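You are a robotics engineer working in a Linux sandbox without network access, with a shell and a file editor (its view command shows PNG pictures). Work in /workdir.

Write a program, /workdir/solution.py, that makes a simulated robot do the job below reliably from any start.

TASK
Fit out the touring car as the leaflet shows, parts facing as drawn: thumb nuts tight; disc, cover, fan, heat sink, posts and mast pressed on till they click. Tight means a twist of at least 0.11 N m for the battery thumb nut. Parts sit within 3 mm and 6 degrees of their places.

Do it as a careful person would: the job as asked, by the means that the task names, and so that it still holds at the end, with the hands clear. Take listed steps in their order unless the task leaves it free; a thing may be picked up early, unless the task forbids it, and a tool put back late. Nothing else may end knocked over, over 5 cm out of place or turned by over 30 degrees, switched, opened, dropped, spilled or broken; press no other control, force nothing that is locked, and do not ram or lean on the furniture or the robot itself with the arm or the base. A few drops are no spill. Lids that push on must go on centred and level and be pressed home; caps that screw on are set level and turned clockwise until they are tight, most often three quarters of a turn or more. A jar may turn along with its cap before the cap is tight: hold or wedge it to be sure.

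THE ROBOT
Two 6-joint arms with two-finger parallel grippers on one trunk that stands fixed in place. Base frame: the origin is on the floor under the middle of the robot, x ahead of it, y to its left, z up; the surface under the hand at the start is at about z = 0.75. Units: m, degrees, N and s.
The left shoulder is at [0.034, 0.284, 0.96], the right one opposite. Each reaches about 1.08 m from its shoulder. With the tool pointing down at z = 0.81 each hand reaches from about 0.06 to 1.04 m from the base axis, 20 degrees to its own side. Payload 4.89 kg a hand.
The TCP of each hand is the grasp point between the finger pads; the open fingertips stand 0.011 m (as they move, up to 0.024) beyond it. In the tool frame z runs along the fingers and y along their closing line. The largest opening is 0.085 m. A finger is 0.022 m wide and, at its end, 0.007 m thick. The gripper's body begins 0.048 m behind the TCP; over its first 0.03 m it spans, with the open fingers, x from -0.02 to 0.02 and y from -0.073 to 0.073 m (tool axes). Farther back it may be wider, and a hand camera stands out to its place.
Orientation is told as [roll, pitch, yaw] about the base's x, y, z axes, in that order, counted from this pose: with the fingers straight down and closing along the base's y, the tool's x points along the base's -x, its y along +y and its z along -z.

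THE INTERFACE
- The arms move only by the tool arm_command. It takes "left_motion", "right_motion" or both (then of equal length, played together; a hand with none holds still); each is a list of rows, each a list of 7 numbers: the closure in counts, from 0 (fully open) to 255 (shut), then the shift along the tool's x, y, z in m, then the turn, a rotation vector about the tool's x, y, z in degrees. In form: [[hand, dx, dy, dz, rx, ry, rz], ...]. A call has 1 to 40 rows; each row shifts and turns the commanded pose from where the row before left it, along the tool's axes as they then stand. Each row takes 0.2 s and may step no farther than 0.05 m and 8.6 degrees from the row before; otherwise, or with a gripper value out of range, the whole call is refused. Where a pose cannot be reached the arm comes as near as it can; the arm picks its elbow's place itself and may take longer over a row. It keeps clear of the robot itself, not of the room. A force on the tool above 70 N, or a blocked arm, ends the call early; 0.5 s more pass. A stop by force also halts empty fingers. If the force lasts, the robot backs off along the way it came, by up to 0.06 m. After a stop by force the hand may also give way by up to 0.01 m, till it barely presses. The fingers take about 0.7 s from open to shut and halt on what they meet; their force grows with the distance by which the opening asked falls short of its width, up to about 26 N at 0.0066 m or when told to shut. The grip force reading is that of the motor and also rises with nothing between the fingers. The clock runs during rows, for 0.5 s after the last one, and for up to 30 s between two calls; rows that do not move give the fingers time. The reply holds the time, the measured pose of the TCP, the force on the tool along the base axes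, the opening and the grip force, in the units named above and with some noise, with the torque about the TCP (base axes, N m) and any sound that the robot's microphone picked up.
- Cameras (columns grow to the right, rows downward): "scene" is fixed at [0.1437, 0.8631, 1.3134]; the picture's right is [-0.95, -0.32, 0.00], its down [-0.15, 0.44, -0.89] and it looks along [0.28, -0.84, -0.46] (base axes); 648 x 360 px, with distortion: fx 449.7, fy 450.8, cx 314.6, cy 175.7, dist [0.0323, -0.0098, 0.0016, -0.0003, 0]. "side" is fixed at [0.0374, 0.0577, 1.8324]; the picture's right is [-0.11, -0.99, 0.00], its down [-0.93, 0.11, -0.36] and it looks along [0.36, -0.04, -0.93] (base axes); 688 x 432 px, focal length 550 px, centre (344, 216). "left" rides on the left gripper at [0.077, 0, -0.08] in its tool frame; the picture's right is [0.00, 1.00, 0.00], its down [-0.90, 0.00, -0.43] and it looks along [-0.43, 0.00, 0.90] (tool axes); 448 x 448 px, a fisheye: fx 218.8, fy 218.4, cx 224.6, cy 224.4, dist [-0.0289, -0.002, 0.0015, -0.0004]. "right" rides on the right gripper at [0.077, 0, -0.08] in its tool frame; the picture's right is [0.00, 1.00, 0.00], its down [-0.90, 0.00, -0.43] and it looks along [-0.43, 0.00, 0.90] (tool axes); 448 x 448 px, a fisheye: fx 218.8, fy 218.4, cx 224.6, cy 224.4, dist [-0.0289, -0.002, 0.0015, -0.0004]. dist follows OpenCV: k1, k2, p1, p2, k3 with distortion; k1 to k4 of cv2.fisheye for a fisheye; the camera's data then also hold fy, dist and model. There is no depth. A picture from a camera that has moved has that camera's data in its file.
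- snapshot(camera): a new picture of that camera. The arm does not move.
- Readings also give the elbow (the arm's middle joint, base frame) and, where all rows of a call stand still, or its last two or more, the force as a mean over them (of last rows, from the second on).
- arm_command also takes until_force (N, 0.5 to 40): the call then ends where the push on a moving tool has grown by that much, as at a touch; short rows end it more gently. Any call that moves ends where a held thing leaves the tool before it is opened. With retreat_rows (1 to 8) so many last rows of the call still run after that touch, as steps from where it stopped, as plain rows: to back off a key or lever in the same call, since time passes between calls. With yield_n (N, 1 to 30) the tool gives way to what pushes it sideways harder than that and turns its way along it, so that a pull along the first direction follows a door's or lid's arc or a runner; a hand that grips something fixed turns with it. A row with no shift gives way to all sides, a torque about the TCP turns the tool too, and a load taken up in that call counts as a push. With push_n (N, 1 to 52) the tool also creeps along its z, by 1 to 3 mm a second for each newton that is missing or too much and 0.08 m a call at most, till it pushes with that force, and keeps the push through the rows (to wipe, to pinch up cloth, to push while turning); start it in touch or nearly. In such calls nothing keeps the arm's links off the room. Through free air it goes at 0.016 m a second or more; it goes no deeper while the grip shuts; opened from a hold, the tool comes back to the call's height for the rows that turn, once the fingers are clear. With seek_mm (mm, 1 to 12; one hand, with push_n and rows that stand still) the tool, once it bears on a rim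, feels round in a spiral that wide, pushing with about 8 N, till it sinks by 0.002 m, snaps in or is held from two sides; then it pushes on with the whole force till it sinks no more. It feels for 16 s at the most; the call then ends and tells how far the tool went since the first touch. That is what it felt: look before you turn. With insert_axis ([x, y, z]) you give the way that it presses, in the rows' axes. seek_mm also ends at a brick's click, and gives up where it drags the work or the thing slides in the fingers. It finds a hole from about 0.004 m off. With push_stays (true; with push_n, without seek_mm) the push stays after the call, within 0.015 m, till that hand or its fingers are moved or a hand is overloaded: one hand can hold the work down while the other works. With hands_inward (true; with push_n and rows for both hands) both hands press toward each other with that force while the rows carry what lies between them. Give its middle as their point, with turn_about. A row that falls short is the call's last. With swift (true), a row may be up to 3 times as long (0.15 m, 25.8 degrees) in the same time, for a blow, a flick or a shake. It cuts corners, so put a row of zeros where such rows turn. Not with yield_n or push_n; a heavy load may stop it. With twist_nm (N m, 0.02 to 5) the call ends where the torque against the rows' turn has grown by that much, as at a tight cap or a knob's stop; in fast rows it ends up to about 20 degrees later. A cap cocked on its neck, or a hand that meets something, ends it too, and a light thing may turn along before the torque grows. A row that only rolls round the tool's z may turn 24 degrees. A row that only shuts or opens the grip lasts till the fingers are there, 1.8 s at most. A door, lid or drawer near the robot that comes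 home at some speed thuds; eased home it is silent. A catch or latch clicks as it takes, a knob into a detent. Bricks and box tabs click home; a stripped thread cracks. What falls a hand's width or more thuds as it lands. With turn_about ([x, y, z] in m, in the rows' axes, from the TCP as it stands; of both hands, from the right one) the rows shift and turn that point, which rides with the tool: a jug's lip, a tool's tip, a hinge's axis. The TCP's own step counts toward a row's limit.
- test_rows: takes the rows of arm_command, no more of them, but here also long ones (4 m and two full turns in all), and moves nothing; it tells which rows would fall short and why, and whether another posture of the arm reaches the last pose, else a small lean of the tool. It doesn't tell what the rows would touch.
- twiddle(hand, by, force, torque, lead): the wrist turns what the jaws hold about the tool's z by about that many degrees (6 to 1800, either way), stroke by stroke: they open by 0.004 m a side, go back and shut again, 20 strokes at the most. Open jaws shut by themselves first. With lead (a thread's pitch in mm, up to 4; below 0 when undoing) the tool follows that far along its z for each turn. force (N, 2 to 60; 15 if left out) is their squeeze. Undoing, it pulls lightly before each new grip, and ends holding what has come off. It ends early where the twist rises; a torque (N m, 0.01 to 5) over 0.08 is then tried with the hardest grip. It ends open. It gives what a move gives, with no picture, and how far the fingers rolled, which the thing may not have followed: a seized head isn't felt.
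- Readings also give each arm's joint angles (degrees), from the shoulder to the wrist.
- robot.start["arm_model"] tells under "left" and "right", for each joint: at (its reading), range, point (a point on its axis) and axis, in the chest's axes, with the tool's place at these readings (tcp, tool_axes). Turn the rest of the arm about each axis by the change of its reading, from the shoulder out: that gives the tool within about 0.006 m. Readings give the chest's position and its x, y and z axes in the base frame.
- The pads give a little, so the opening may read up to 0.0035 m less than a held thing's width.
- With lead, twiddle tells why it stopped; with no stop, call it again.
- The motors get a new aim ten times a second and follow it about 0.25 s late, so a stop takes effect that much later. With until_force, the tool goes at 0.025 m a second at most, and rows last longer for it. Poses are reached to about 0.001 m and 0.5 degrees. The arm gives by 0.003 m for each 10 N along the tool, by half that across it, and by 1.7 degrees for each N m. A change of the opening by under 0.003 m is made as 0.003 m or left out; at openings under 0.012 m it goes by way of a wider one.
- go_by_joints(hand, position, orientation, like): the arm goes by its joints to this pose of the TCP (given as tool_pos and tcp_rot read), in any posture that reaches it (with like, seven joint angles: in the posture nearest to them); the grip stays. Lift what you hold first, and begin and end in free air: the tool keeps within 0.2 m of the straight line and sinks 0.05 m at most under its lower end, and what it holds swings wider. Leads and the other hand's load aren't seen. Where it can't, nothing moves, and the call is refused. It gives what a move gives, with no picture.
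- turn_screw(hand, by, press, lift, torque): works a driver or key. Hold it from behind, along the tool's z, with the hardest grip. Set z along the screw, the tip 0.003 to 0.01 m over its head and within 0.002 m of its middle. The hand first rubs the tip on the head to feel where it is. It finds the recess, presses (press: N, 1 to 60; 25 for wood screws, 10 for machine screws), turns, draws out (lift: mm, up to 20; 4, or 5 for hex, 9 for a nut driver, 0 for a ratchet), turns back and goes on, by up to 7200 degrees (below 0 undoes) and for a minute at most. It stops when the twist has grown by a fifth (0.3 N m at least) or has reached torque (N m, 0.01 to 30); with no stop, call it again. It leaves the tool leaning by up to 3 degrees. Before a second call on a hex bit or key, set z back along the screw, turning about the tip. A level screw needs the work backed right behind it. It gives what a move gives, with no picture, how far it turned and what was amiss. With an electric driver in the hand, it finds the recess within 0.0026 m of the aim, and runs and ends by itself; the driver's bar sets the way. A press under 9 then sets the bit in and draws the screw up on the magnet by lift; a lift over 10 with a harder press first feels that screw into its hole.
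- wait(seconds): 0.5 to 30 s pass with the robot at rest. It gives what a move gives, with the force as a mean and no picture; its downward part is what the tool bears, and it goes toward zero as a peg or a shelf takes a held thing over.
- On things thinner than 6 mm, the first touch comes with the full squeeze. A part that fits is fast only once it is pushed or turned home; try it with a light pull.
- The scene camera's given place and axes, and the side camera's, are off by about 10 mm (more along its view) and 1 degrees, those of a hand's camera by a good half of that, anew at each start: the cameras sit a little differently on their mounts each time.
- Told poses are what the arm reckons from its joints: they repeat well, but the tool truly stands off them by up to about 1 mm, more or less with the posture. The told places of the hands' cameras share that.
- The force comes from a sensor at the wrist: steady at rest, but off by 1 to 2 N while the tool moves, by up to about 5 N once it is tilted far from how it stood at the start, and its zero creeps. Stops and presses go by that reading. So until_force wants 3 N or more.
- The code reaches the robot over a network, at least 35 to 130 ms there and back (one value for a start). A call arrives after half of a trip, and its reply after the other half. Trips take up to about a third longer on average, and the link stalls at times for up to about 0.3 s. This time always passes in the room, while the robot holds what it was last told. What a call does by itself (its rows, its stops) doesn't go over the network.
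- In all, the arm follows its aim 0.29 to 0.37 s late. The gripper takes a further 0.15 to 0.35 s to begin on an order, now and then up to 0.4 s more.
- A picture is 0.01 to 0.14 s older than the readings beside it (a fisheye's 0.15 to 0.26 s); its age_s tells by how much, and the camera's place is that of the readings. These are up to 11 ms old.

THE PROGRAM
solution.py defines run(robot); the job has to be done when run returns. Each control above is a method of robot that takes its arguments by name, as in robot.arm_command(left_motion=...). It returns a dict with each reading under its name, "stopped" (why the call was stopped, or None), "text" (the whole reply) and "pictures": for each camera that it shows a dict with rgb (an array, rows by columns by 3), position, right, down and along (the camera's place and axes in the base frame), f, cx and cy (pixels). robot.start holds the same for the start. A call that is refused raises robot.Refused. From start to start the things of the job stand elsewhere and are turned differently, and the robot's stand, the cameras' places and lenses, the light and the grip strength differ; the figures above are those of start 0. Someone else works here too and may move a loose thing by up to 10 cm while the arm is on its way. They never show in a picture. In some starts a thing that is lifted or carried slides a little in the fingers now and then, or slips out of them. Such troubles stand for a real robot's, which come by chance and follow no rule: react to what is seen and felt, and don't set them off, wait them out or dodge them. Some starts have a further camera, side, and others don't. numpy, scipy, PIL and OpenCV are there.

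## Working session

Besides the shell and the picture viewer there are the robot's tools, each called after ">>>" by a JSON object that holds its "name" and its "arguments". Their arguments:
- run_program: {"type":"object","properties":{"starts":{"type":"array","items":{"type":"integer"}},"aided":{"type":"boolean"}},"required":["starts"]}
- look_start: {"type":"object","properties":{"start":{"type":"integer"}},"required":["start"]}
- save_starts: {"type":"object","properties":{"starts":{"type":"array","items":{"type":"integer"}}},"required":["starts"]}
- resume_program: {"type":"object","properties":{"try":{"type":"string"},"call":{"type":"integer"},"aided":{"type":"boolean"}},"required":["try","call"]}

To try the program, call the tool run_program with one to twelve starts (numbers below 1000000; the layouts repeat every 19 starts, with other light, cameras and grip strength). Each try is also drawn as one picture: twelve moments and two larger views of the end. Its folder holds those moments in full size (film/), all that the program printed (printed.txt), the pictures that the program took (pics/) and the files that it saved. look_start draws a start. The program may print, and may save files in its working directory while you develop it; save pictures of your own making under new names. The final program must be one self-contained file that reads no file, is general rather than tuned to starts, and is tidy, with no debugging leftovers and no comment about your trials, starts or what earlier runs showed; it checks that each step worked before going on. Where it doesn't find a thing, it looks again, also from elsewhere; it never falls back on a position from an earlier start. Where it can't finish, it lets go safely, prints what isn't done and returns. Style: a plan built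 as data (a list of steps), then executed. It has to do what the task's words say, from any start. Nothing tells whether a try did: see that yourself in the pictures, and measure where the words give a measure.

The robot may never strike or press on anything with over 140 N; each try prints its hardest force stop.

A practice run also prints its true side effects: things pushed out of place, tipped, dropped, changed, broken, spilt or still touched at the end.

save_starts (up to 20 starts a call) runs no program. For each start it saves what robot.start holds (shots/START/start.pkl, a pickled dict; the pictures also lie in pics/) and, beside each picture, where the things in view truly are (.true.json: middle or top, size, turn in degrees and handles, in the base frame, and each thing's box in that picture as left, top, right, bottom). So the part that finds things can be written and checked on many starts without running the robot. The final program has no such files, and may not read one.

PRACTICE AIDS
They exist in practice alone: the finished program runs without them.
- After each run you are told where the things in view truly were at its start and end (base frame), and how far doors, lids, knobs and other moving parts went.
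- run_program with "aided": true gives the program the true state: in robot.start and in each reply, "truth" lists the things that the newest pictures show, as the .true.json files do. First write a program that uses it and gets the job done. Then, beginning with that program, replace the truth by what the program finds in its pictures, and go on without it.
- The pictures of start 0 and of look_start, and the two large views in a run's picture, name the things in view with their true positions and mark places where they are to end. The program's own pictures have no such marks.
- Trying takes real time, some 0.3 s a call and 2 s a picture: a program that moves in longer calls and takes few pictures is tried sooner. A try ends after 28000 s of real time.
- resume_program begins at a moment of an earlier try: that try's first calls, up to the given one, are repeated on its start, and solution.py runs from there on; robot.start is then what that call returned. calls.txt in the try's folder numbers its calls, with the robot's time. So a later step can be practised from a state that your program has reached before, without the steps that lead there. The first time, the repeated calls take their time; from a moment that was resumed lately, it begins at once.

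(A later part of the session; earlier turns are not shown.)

```bash
cd /workdir; cat dev/tools.py dev/base1.py; cat tmp/fit1.py; cat tmp/fit3.py
```

```text
import sys,os; sys.path.insert(0,'/workdir/dev')
os.environ['OPENBLAS_NUM_THREADS']='1'
from lib import *
import pickle, time
np.set_printoptions(suppress=True,linewidth=170,precision=2)
def load(run,cal):
    L=pickle.load(open(f'/workdir/runs/{run}/log.pkl','rb')); C=pickle.load(open(f'/workdir/runs/{cal}/calib.pkl','rb')); out=[]
    for l in L:
        h=list(l['pictures'])[0]; x=C[h]
        v=View(l['pictures'][h],h,1000*np.array(l[h+'_tool_pos']),1000*l[h+'_width'],CAMERA_MOUNT@shift(*(1000*x[:3]))@turn(np.degrees(x[3:])))
        v.tag=l['tag']; out.append(v)
    return out
def nearest(V,c,k):
    c=np.array(c,float); s=[]
    for v in V:
        uv=v.project(c); ok=length(uv-224)<190 and (uv[1]<250 or (uv[1]<320 and abs(uv[0]-224)<40 and v.opening>80))
        s.append(length(c-v.eye) if ok else 9e9)
    return [V[i] for i in np.argsort(s)[:k] if s[i]<9e9]
def gam(i,g=0.75): return (255*(i/255.)**g).astype(np.uint8)
def overlay(v,items,c,size,n=300,screens=(),dots=True):
    c=np.array(c,float); uv=v.project(c); half=max(8,int(size/2/length(c-v.eye)*219)); k=n/(2*half)
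    o=np.round(uv)-half
    M=np.array([[k,0,-k*o[0]],[0,k,-k*o[1]]]); im=gam(cv2.warpAffine(v.rgb[:,:,::-1].copy(),M,(n,n),flags=cv2.INTER_CUBIC))
    for solid,pose in items:
        ct=Contour(v,solid,pose,screens)
        m,w=ct.match(np.zeros(len(ct.pixels)),0.8)
        for p,ww,sh in zip(ct.pixels,w,ct.share):
            q=(p-o)*k
            if dots: cv2.circle(im,(int(q[0]*8),int(q[1]*8)),7,(0,255,0) if ww>0.35*sh else (0,0,255),-1,cv2.LINE_AA,3)
    return im
def sheet(rows,f):
    w=max(len(r) for r in rows)
    cv2.imwrite(f,np.vstack([np.hstack(list(r)+[r[0]*0]*(w-len(r))) for r in rows]))
def fit_params(make,params,insts,free=None,spreads=(3,2,1.2,0.8,0.8),sd=3.0,doubt=(10,10,10,30,30,30),per_view=0.0,screens=lambda v:(),step=1.0):
    """insts: list of [pose, views]; fits poses and shared dims"""
    names=list(free if free is not None else params); p0=dict(params); P=dict(params)
    for sp in spreads:
        S=Solid(make(**P),step); D=[]
        base=np.vstack([np.array([[*a,*b] for a,b,_,_ in pr.edges()]) for pr in S.prisms])
        for nme in names:
            S2=make(**{**P,nme:P[nme]+0.01}); D.append((np.vstack([np.array([[*a,*b] for a,b,_,_ in pr.edges()]) for pr in S2])-base)/0.01)
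        D=np.array(D).reshape(len(names),len(base),6); nv=sum(len(vs) for _,vs in insts) if per_view else 0
        n=len(names)+6*len(insts)+2*nv; cs=[];Js=[];iv=0
        ab=base[:,3:]-base[:,:3]; ll=(ab*ab).sum(1)+1e-9
        for i,(pose,vs) in enumerate(insts):
            for v in vs:
                c=Contour(v,S,pose,screens(v),2*sp+1); J=np.zeros((len(c.pixels),n))
                J[:,len(names)+6*i:len(names)+6*i+6]=twist_jacobian(c,pose)
                if len(c.pixels):
                    t=np.clip((c.local@ab.T-(base[:,:3]*ab).sum(1))/ll,0,1)
                    d2=(c.local**2).sum(1)[:,None]-2*(c.local@base[:,:3].T+t*(c.local@ab.T))+(base[:,:3]**2).sum(1)+2*t*(base[:,:3]*ab).sum(1)+t*t*ll
                    e=d2.argmin(1); tt=t[np.arange(len(e)),e][:,None]
                    dP=D[:,e,:3]*(1-tt)+D[:,e,3:]*tt
                    J[:,:len(names)]=(dP*(c.pull@pose[:3,:3])).sum(2).T
                    if per_view: J[:,n-2*nv+2*iv:n-2*nv+2*iv+2]=c.normal
                iv+=1; cs.append(c);Js.append(J)
        st=np.diag(1/np.square(np.r_[[sd]*len(names),list(doubt)*len(insts),[per_view]*2*nv]))
        pull=np.zeros(n); pull[:len(names)]=[(p0[k]-P[k])/sd**2 for k in names]
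        ch,M=solve_steps(cs,Js,st,pull,sp*np.array([1,.8,.7,.7]))
        for j,k in enumerate(names): P[k]+=ch[j]
        for i,I in enumerate(insts): I[0]=twisted(I[0],ch[len(names)+6*i:len(names)+6*i+6])
    s=np.sqrt(np.diag(np.linalg.inv(M)))
    print(' '.join(f'{k}={P[k]:.2f}'+('?' if s[j]>0.25 else '') for j,k in enumerate(names)))
    return P,Solid(make(**P),step)
def show_pose(T): return f'{T[:3,3]} rot {Rotation.from_matrix(T[:3,:3]).as_euler("xyz",degrees=True)}'
import numpy as np, cv2, pickle, time
from scipy.spatial.transform import Rotation as Rot
R0 = np.diag([-1., 1., -1.])
def rpy2R(r): return Rot.from_euler('xyz', r, degrees=True).as_matrix() @ R0
def Rz(a): return Rot.from_euler('z', a, degrees=True).as_matrix()
def Ry(a): return Rot.from_euler('y', a, degrees=True).as_matrix()
def Rx(a): return Rot.from_euler('x', a, degrees=True).as_matrix()
class Bot:
    def __init__(s, robot):
        s.r = robot; s.last = robot.start; s.g = {'left': 0, 'right': 0}; s.log = []
        s.cmd = {h: s.pose(h) for h in s.g}; s.yaw = {'left': 0, 'right': 0}
    def pose(s, h): return np.array(s.last[h + '_tool_pos']), rpy2R(s.last[h + '_tcp_rot'])
    def rows(s, h, way, step=0.045, ang=8.4):
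        out = []; p0, Rs = s.cmd[h]
        for p, R in way:
            p = np.array(p, float)
            rv = Rot.from_matrix(Rs.T @ R).as_rotvec(degrees=True)
            n = int(max(1, np.ceil(np.linalg.norm(p - p0) / step), np.ceil(np.linalg.norm(rv) / ang)))
            for i in range(n):
                Ri = Rs @ Rot.from_rotvec(rv * i / n, degrees=True).as_matrix()
                out.append([s.g[h]] + list(map(float, Ri.T @ (p - p0) / n)) + list(map(float, rv / n)))
            p0, Rs = p, R
        s.cmd[h] = (p0, Rs)
        return out
    def path(s, h, way, still=0, step=0.045, **k):
        rows = s.rows(h, way, step) + [[s.g[h]] + [0.] * 6] * still
        for i in range(0, len(rows), 40):
            s.last = s.r.arm_command(**{h + '_motion': rows[i:i + 40]}, **k)
            if s.last['stopped']:
                print('STOP', s.last['stopped']); s.cmd[h] = s.pose(h); break
        return s.last
    def move(s, h, p, R, **k): return s.path(h, [(p, R)], **k)
    def grip(s, h, g, n=3):
        s.g[h] = g; s.last = s.r.arm_command(**{h + '_motion': [[g] + [0.] * 6] * n}); return s.last
    def err(s, h):
        p, R = s.pose(h); pc, Rc = s.cmd[h]
        return np.round((p - pc) * 1000, 1), np.round(Rot.from_matrix(R @ Rc.T).as_rotvec(degrees=True), 2)
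    def snap(s, c, tag=''):
        r = s.r.snapshot(camera=c); r = {**s.last, **r}; r['tag'] = tag; r.pop('arm_model', None)
        s.log.append(r)
        return r['pictures'][c]
    def look(s, h, target, dist, yaw, tilt, roll=0, safe=None, tag='', still=2):
        """camera at dist from target, target 12 deg above the optical axis"""
        R = Rz(yaw) @ Ry(-tilt) @ Rx(roll) @ R0
        a = np.radians(14); d = R @ np.array([-np.sin(a), 0, np.cos(a)])
        p = np.array(target) - dist * d - R @ np.array([0.077, 0, -0.08])
        way = []; p0, Rc = s.cmd[h]; y0 = s.yaw[h]
        if safe:
            way.append(([p0[0], p0[1], max(p0[2], safe)], Rc))
        if abs(yaw - y0) > 100:
            way.append(([(p0[0] + p[0]) / 2, (p0[1] + p[1]) / 2, max(p0[2], p[2], safe or 0)], Rz((yaw + y0) / 2) @ R0))
        if safe:
            way.append(([p[0], p[1], max(p[2], safe)], R))
        way.append((p, R)); s.yaw[h] = yaw
        s.path(h, way, still=still)
        e = s.err(h)
        if np.abs(e[0]).max() > 3: print(tag, 'short', e); s.cmd[h] = s.pose(h)
        return s.snap(h, tag)
from tools import *
V=load('007_start0','007_start0')+load('006_start0','007_start0')
V=[v for v in V if v.tag!='finger']
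def T(x,y,z,yaw): return shift(x,y,z)@turn(Z,yaw)
AY=turn(X,-90)
def cover(a,b,h): return [box('blue',a,b,h)]
def esc(a,b,h,m,a2,b2,a3,b3): return [box('yellow',a,b,(-h/2,m)),box('black',a2,b2,(m,h/2)),box('slate',a3,b3,(h/2,h/2+.05))]
def fan(a,h,d,d2): return [box('black',a,a,h),rod('orange',d,(h/2,h/2+.05)),rod('black',d2,(h/2,h/2+.1))]
def lap(a,b,h,la,lb): return [box('red',a,b,h),box('white',la,lb,(h/2,h/2+.05))]
def nut(d,h,d2): return [rod('brass',d,h),rod('hole',d2,(-h/2-.05,h/2+.05))]
def disc(d,h,d2,m): return [rod('white',d,(m,h/2)),rod('white',d2,(-h/2,m))]
def plate(L,w,t,ra,rb,h,s,d): return [slab('orange',arc(0,L/2-w/2,w/2,0,180,8)+arc(0,w/2-L/2,w/2,180,360,8),(-h/2,t-h/2)),box('orange',ra,rb,(t-h/2,h/2))]+[rod('hole',d,(t-h/2,t-h/2+.05),shift(0,k*s/2)) for k in (1,-1)]
def servo(a,b,z1,z2,z3,sx,d,z4,d2): return [box('black',a,b,(-20.5,z1)),box('red',a,b,(z1,z2)),box('black',a,b,(z2,z3)),rod('black',d,(z3,z4),shift(sx)),rod('brass',d2,(z4,20.5),shift(sx))]
def sink(a,b,h): return [box('purple',a,b,h)]
def motor(d,y0,y1,y2,y3,y4,d2,p0,p1,d3): return [rod('white',d2,(y0,y1),AY),rod('steel',d,(y1,y2),AY),rod('teal',d,(y2,y3),AY),rod('steel',d,(y3,y4),AY),rod('steel',3,(y4,p0),AY),rod('brass',d3,(p0,p1),AY)]
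def post(d,z0,z1,d2,z2,z3,d3): return [rod('white',d,(-z0,z1)),rod('white',d2,(z1,z0)),rod('white',d3,(z2,z3))]
def battery(a,b,h,la,lb,w0,w1,wb): return [box('black',a,b,h),box('teal',la,lb,(h/2,h/2+.05)),box('white',(w0,w1),wb,(h/2,h/2+.1))]
def mast(d,z1,d2,z2,d3,z3): return [rod('black',d,(0,z1)),rod('green',d2,(z1,z2)),rod('black',d3,(z2,z3))]
def rx(a,b,h): return [box('cream',a,b,h)]
def foam(h,x0,x1,y1,cx,cy,r,hx,a1): return [slab('foam',[(x1,-y1),(x1,y1)]+arc(cx,cy,r,a1,180,5)+arc(cx,-cy,r,180,360-a1,5),h)]+[rod('hole',7,(h/2,h/2+.05),shift(hx,k*30)) for k in (1,-1)]
jobs=dict(
foam=(foam,dict(h=18,x0=-18,x1=18,y1=28,cx=-6,cy=54,r=12,hx=-4,a1=25),[T(644,64,775,-4)],150),
battery=(battery,dict(a=96,b=47,h=25,la=80,lb=38,w0=-38,w1=-6,wb=31),[T(308,-175,770,81)@turn(X,-21)],120),
rx=(rx,dict(a=30,b=22,h=16),[T(311,286,765,150)@turn(Y,90)],50),

cover=(cover,dict(a=37,b=29,h=13),[T(640,322,772.5,32)],55),
esc=(esc,dict(a=34,b=32,h=21,m=4,a2=31,b2=31,a3=26,b3=26),[T(476,236,776.5,165)],55),
fan=(fan,dict(a=25,h=11,d=23,d2=9),[T(634,210,771.5,129)],45),
lap=(lap,dict(a=17,b=24,h=12,la=14,lb=14),[T(386,-204,772,82)],40),
nut=(nut,dict(d=16,h=11,d2=5),[T(428,-170,771.5,0),T(558,-216,771.5,0)],30),
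disc=(disc,dict(d=20,h=9,d2=19,m=2),[T(495,366,770.5,0)],35),
plate=(plate,dict(L=78,w=18,t=3,ra=6,rb=28,h=12,s=60,d=7),[T(370,78,772,65)],90),
strap=(plate,dict(L=138,w=18,t=3,ra=6,rb=58,h=12,s=120,d=6),[T(383,-100,772,0)],150),
servo=(servo,dict(a=40,b=20,z1=-11,z2=6,z3=13,sx=10,d=16,z4=15,d2=6),[T(689,243,770.5,148)],70),
sink=(sink,dict(a=37,b=26,h=16),[T(680,-313,758,4)],55),
motor=(motor,dict(d=36,y0=-30,y1=-23,y2=-14,y3=12,y4=21,d2=35,p0=25,p1=30,d3=12),[T(356,-333,784,85)],80),
post=(post,dict(d=13,z0=23,z1=-7,d2=7,z2=10,z3=12,d3=14),[T(449,379,773,-12)@turn(X,89)],60),
mast=(mast,dict(d=11,z1=14,d2=3.5,z2=66,d3=5,z3=72),[T(445,-335,766,0)],100),
)
if __name__=='__main__':
  rows=[]
  for n in sys.argv[1:]:
    make,par,poses,size=jobs[n]; insts=[[p,nearest(V,p[:3,3],7)] for p in poses]; print(n,end=' ')
    for I in insts: I[0]=refine(Solid(make(**par)),I[0],I[1],lambda v:(),(5,3))
    P,S=fit_params(make,par,insts,per_view=0.4)
    for I in insts: print('   ',show_pose(I[0]))
    rows.append([overlay(v,[(S,insts[0][0])],moved(insts[0][0],S.corners.mean(0)),size,220) for v in insts[0][1]])
  sheet(rows,'tmp/a.png')
from tools import *
V=[v for v in load('006_start0','007_start0')+load('007_start0','007_start0') if v.tag=='car']
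def tipz(w): return 11+np.sqrt(57.5**2-(w/2-5.7)**2)-44
G=Solid([box('a',24,(k*41,k*58),(-30,12)) for k in(1,-1)]+[box('a',42,(k*25,k*75),(-100,-22)) for k in(1,-1)]+[box('a',44,80,(-100,-45))])
scr=lambda v:[(G,v.tool)]
def bay(cx,cy,a,b,t,z0,z1):
    f=shift(cx,cy); return [box('wall',(k*a/2,k*(a/2+t)),b+2*t,(z0,z1),f) for k in(1,-1)]+[box('wall',a,(k*b/2,k*(b/2+t)),(z0,z1),f) for k in(1,-1)]
B=dict(lap=(84,-34.8,18.4,25),bat=(0,-32,97,48),srv=(71.6,36,41,21),rx=(20.4,35,31,23),esc=(-25,34.6,35,33),mot=(-72.6,31.7,37,51))
par=dict(t=2.5,zd=31,dx0=-98,dx1=99,dy=57,fx=184,fy=30,fz=62,fd=6.5,sx=60,sy=-32,sz=56,sz2=66,sd=9,sd2=4.5,mx=-86,my=-48,mz=39,md=5.5,rx=-146,ry=35,rz0=64,rz=73,rd=6.5,shz=40,shd=5,wx=128.5,wy0=70,wy1=95,wz=52,wd=63,bz=31,bx0=167,bx1=193,px0=-157,px1=-135,py=43)
for k,v in B.items(): par.update({k+'x':v[0],k+'y':v[1],k+'a':v[2],k+'b':v[3],k+'z':37})
def car(**p):
    g=type('P',(),p); L=[]
    for k in B: L+=bay(p[k+'x'],p[k+'y'],p[k+'a'],p[k+'b'],g.t,g.zd,p[k+'z'])
    c=10
    L+=[slab('deck',[(g.dx1,-g.dy+c),(g.dx1,g.dy-c),(g.dx1-c,g.dy),(g.dx0+c,g.dy),(g.dx0,g.dy-c),(g.dx0,-g.dy+c),(g.dx0+c,-g.dy),(g.dx1-c,-g.dy)],(g.zd-2.5,g.zd))]
    for k in (1,-1):
        L+=[rod('steel',g.fd,(g.bz,g.fz),shift(g.fx,k*g.fy)),rod('blue',g.sd,(g.zd,g.sz),shift(k*g.sx,g.sy)),rod('steel',g.sd2,(g.sz,g.sz2),shift(k*g.sx,g.sy)),rod('steel',g.rd,(g.rz0,g.rz),shift(g.rx,k*g.ry))]
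        for j in (1,-1): L+=[rod('tyre',g.wd,(k*g.wy0,k*g.wy1),shift(j*g.wx,0,g.wz)@turn(X,-90))]
    L+=[rod('steel',g.md,(g.zd,g.mz),shift(g.mx,g.my)),rod('blue',g.shd,(-110,110),shift(0,0,g.shz)@turn(Y,90))]
    L+=[box('deck',(g.bx0,g.bx1),84,(g.bz-2.5,g.bz)),box('deck',(g.px0,g.px1),2*g.py,(g.rz0-3,g.rz0))]
    return L
T0=shift(543,25.3,766)@turn(Z,90)
if __name__=='__main__':
    if os.path.exists('tmp/car.pkl'): par,T0=pickle.load(open('tmp/car.pkl','rb'))
    for a in sys.argv[1:]: k,x=a.split('='); par[k]=float(x)
    insts=[[T0,V]]
    P,S=fit_params(car,par,insts,per_view=0.3,doubt=(5,5,.001,.001,.001,2),screens=scr,step=2.5,spreads=(3,2,1.2,.8))
    print(show_pose(insts[0][0])); pickle.dump((P,insts[0][0]),open('tmp/car.pkl','wb')); T0=insts[0][0]
    rows=[]
    for c,sz in (((184,0,45),110),((60,-10,40),110),((-70,0,40),130),((-140,0,60),120)):
        c=moved(T0,np.array(c,float)); vs=nearest(V,c,16); rows.append([overlay(v,[(S,T0)],c,sz,400,scr(v)) for v in (vs[0],vs[3],vs[6],vs[-1])])
    sheet(rows,'tmp/a.png')
```

```bash
cd /workdir; ls runs/*/ runs/007_start0/pics | head -80; ls shots/0 shots/0/pics; cat shots/0/pics/*side.true.json 2>/dev/null | head -c 3000; cat solution.py | tail -40
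```

```text
runs/002_start5/:
pics

runs/003_start0/:
calls.txt
film
film.png
pics
printed.txt
solution.py

runs/004_start0/:
calls.txt
explore0.pkl
film
film.png
pics
printed.txt
solution.py

runs/005_start0/:
calls.txt
explore1.pkl
film
film.png
pics
printed.txt
solution.py

runs/006_start0/:
calib.pkl
calls.txt
film
film.png
log.pkl
pics
printed.txt
solution.py

runs/006_start11/:
calib.pkl
calls.txt
film
film.png
log.pkl
pics
printed.txt
solution.py

runs/007_start0/:
calib.pkl
calls.txt
film
film.png
log.pkl
pics
printed.txt
solution.py

runs/007_start0/pics:
000_left.json
000_left.png
000_right.json
000_right.png
000_scene.json
000_scene.png
000_side.json
000_side.png
003_left.json
003_left.png
006_left.json
006_left.png
008_left.json
008_left.png
011_left.json
011_left.png
014_left.json
014_left.png
016_left.json
016_left.png
shots/0:
pics
start.pkl

shots/0/pics:
000_left.json
000_left.png
000_left.true.json
000_right.json
000_right.png
000_right.true.json
000_scene.json
000_scene.png
000_scene.true.json
000_side.json
000_side.png
000_side.true.json
{"time_s": 0.0, "things": [{"name": "car servo", "centre": [0.689, 0.243, 0.77], "size": [0.04, 0.02, 0.041], "yaw": -32.0, "tilt": 0, "foot_top_z": [0.75, 0.791], "box": [211, 118, 231, 143]}, {"name": "car receiver", "centre": [0.327, 0.227, 0.767], "size": [0.03, 0.022, 0.016], "yaw": -120.0, "tilt": 38, "foot_top_z": [0.75, 0.784], "box": [226, 280, 246, 298]}, {"name": "car speed controller", "centre": [0.476, 0.236, 0.776], "size": [0.034, 0.032, 0.021], "yaw": 165.0, "tilt": 0, "foot_top_z": [0.766, 0.787], "box": [217, 208, 237, 228]}, {"name": "car motor", "centre": [0.356, -0.333, 0.784], "size": [0.036, 0.06, 0.036], "yaw": 85.0, "tilt": 0, "foot_top_z": [0.766, 0.802], "box": [503, 224, 525, 256]}, {"name":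 "race battery", "centre": [0.308, -0.175, 0.77], "size": [0.096, 0.047, 0.025], "yaw": 81.0, "tilt": 21, "foot_top_z": [0.75, 0.79], "box": [414, 262, 465, 289]}, {"name": "battery strap", "centre": [0.383, -0.1, 0.772], "size": [0.138, 0.018, 0.012], "yaw": -90.0, "tilt": 0, "foot_top_z": [0.766, 0.778], "box": [362, 236, 430, 252]}, {"name": "foam bumper", "centre": [0.644, 0.064, 0.775], "size": [0.036, 0.132, 0.018], "yaw": 176.0, "tilt": 0, "foot_top_z": [0.766, 0.784], "box": [276, 128, 334, 149]}, {"name": "bumper plate", "centre": [0.37, 0.078, 0.772], "size": [0.018, 0.078, 0.012], "yaw": 65.0, "tilt": 0, "foot_top_z": [0.766, 0.778], "box": [300, 242, 319, 278]}, {"name": "lap transponder", "centre": [0.386, -0.204, 0.772], "size": [0.017, 0.024, 0.012], "yaw": 82.0, "tilt": 0, "foot_top_z": [0.766, 0.778], "box": [442, 230, 451, 243]}, {"name": "servo disc", "centre": [0.495, 0.366, 0.77], "size": [0.02, 0.02, 0.009], "yaw": -45.0, "tilt": 0, "foot_top_z": [0.766, 0.775], "box": [159, 212, 170, 223]}, {"name": "receiver cover", "centre": [0.64, 0.322, 0.772], "size": [0.037, 0.029, 0.013], "yaw": 32.0, "tilt": 0, "foot_top_z": [0.766, 0.779], "box": [174, 143, 195, 164]}, {"name": "cooling fan", "centre": [0.634, 0.21, 0.771], "size": [0.025, 0.025, 0.011], "yaw": 129.0, "tilt": 0, "foot_top_z": [0.766, 0.777], "box": [228, 142, 245, 158]}, {"name": "motor heat sink", "centre": [0.68, -0.313, 0.758], "size": [0.037, 0.026, 0.016], "yaw": 4.0, "tilt": 0, "foot_top_z": [0.75, 0.766], "box": [460, 101, 477, 121]}, {"name": "battery thumb nut", "centre": [0.428, -0.17, 0.771], "size": [0.016, 0.016, 0.011], "yaw": -119.0, "tilt": 0, "foot_top_z": [0.766, 0.777], "box": [422, 214, 431, 224]}, {"name": "battery thumb nut", "centre": [0.558, -0.216, 0.771], "size":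 [0.016, 0.016, 0.011], "yaw": -80.0, "tilt": 0, "foot_top_z": [0.766, 0.777], "box": [433, 156, 441, 165]}, {"name": "body shell post", "centre": [0.449, 0.379, 0.773], "size": [0.014, 0.014, 0.046], "yaw": -12.0, "tilt": 89, "foot_top_z": [0.763, 0.782], "box": [145, 235, 169, 242]}]}            way.append(([p0[0], p0[1], max(p0[2], safe)], Rc))
        if abs(yaw - y0) > 100:
            way.append(([(p0[0] + p[0]) / 2, (p0[1] + p[1]) / 2, max(p0[2], p[2], safe or 0)], Rz((yaw + y0) / 2) @ R0))
        if safe:
            way.append(([p[0], p[1], max(p[2], safe)], R))
        way.append((p, R)); s.yaw[h] = yaw
        s.path(h, way, still=still)
        e = s.err(h)
        if np.abs(e[0]).max() > 3: print(tag, 'short', e); s.cmd[h] = s.pose(h)
        return s.snap(h, tag)
def free(target,dist,yaw,tilt):
    R = Rz(yaw) @ Ry(-tilt) @ R0
    a = np.radians(14); d = R @ np.array([-np.sin(a), 0, np.cos(a)])
    p = np.array(target) - dist * d - R @ np.array([0.077, 0, -0.08])
    S=[((0,y,z),0.014) for y in (-0.047,0.047) for z in (0,-0.02)]+[((0,y,-0.05),0.022) for y in (-0.055,0,0.055)]+[((0.077,0,-0.09),0.027)]+[((0,0,z),0.05) for z in (-0.1,-0.14,-0.18)]+[((0,0,-0.25),0.065)]
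    for c,r in S:
        q=p+R@np.array(c)
        if q[2]-r<0.785: return False
        for lo,hi in (((0.46,-0.15,0),(0.68,0.23,0.875)),((0.5,0.47,0),(0.9,0.8,0.89)),((0.42,-0.36,0),(0.47,-0.31,0.87))):
            if np.linalg.norm(q-np.clip(q,lo,hi))<r+0.004: return False
        if -0.26<q[1]<0.26 and q[2]<1.08 and (q-[0.71,0,0.75])@np.array([-0.87,0,0.5])<r+0.01: return False
    return True
def run(robot):
    b = Bot(robot); t0=time.time()
    T=[(t['name'],t['centre']) for t in robot.start['truth']]+[('mast',[0.445,-0.335,0.78]),('posts',[0.42,0.33,0.773]),('cradle',[0.59,-0.23,0.77])]
    T+=[('car',[0.47,y,0.80]) for y in (-0.1,0.03,0.16)]+[('car',[0.57,0.23,0.81]),('car',[0.57,-0.16,0.82])]
    b.move('right',[0.5,-0.4,1.05],R0)
    for h,sg in (('left',1),('right',-1)):
        for n,c in sorted(T,key=lambda t:(t[0]=='car',t[1][1])):
            if (c[1]>0)!=(h=='left'): continue
            views=[(0.125,0,0),(0.09,0,35),(0.09,75,35),(0.1,135,25),(0.09,-75,35),(0.1,-135,25)]
            if n=='car': views=[(0.14,0,45),(0.14,-90*sg,45),(0.14,-45*sg,45)]
            for d,yaw,tilt in views:
                ok=[x for x in (d,d+0.015,d+0.03,d+0.05) if free(c,x,yaw,tilt)]
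                if not ok or (h=='right' and c[1]<-0.25 and yaw>60): continue
                b.look(h,c,ok[0],yaw,tilt,safe=0.92,tag=n,still=1)
        p=b.cmd[h][0]
        b.path(h,[([p[0],p[1],1.0],b.cmd[h][1]),([0.5,sg*0.2,1.05],R0),([0.5,sg*0.4,1.05],R0)]); b.yaw[h]=0
        print(h,time.time()-t0,b.last['t'],len(b.log))
    pickle.dump(b.log,open('log.pkl','wb'))
```

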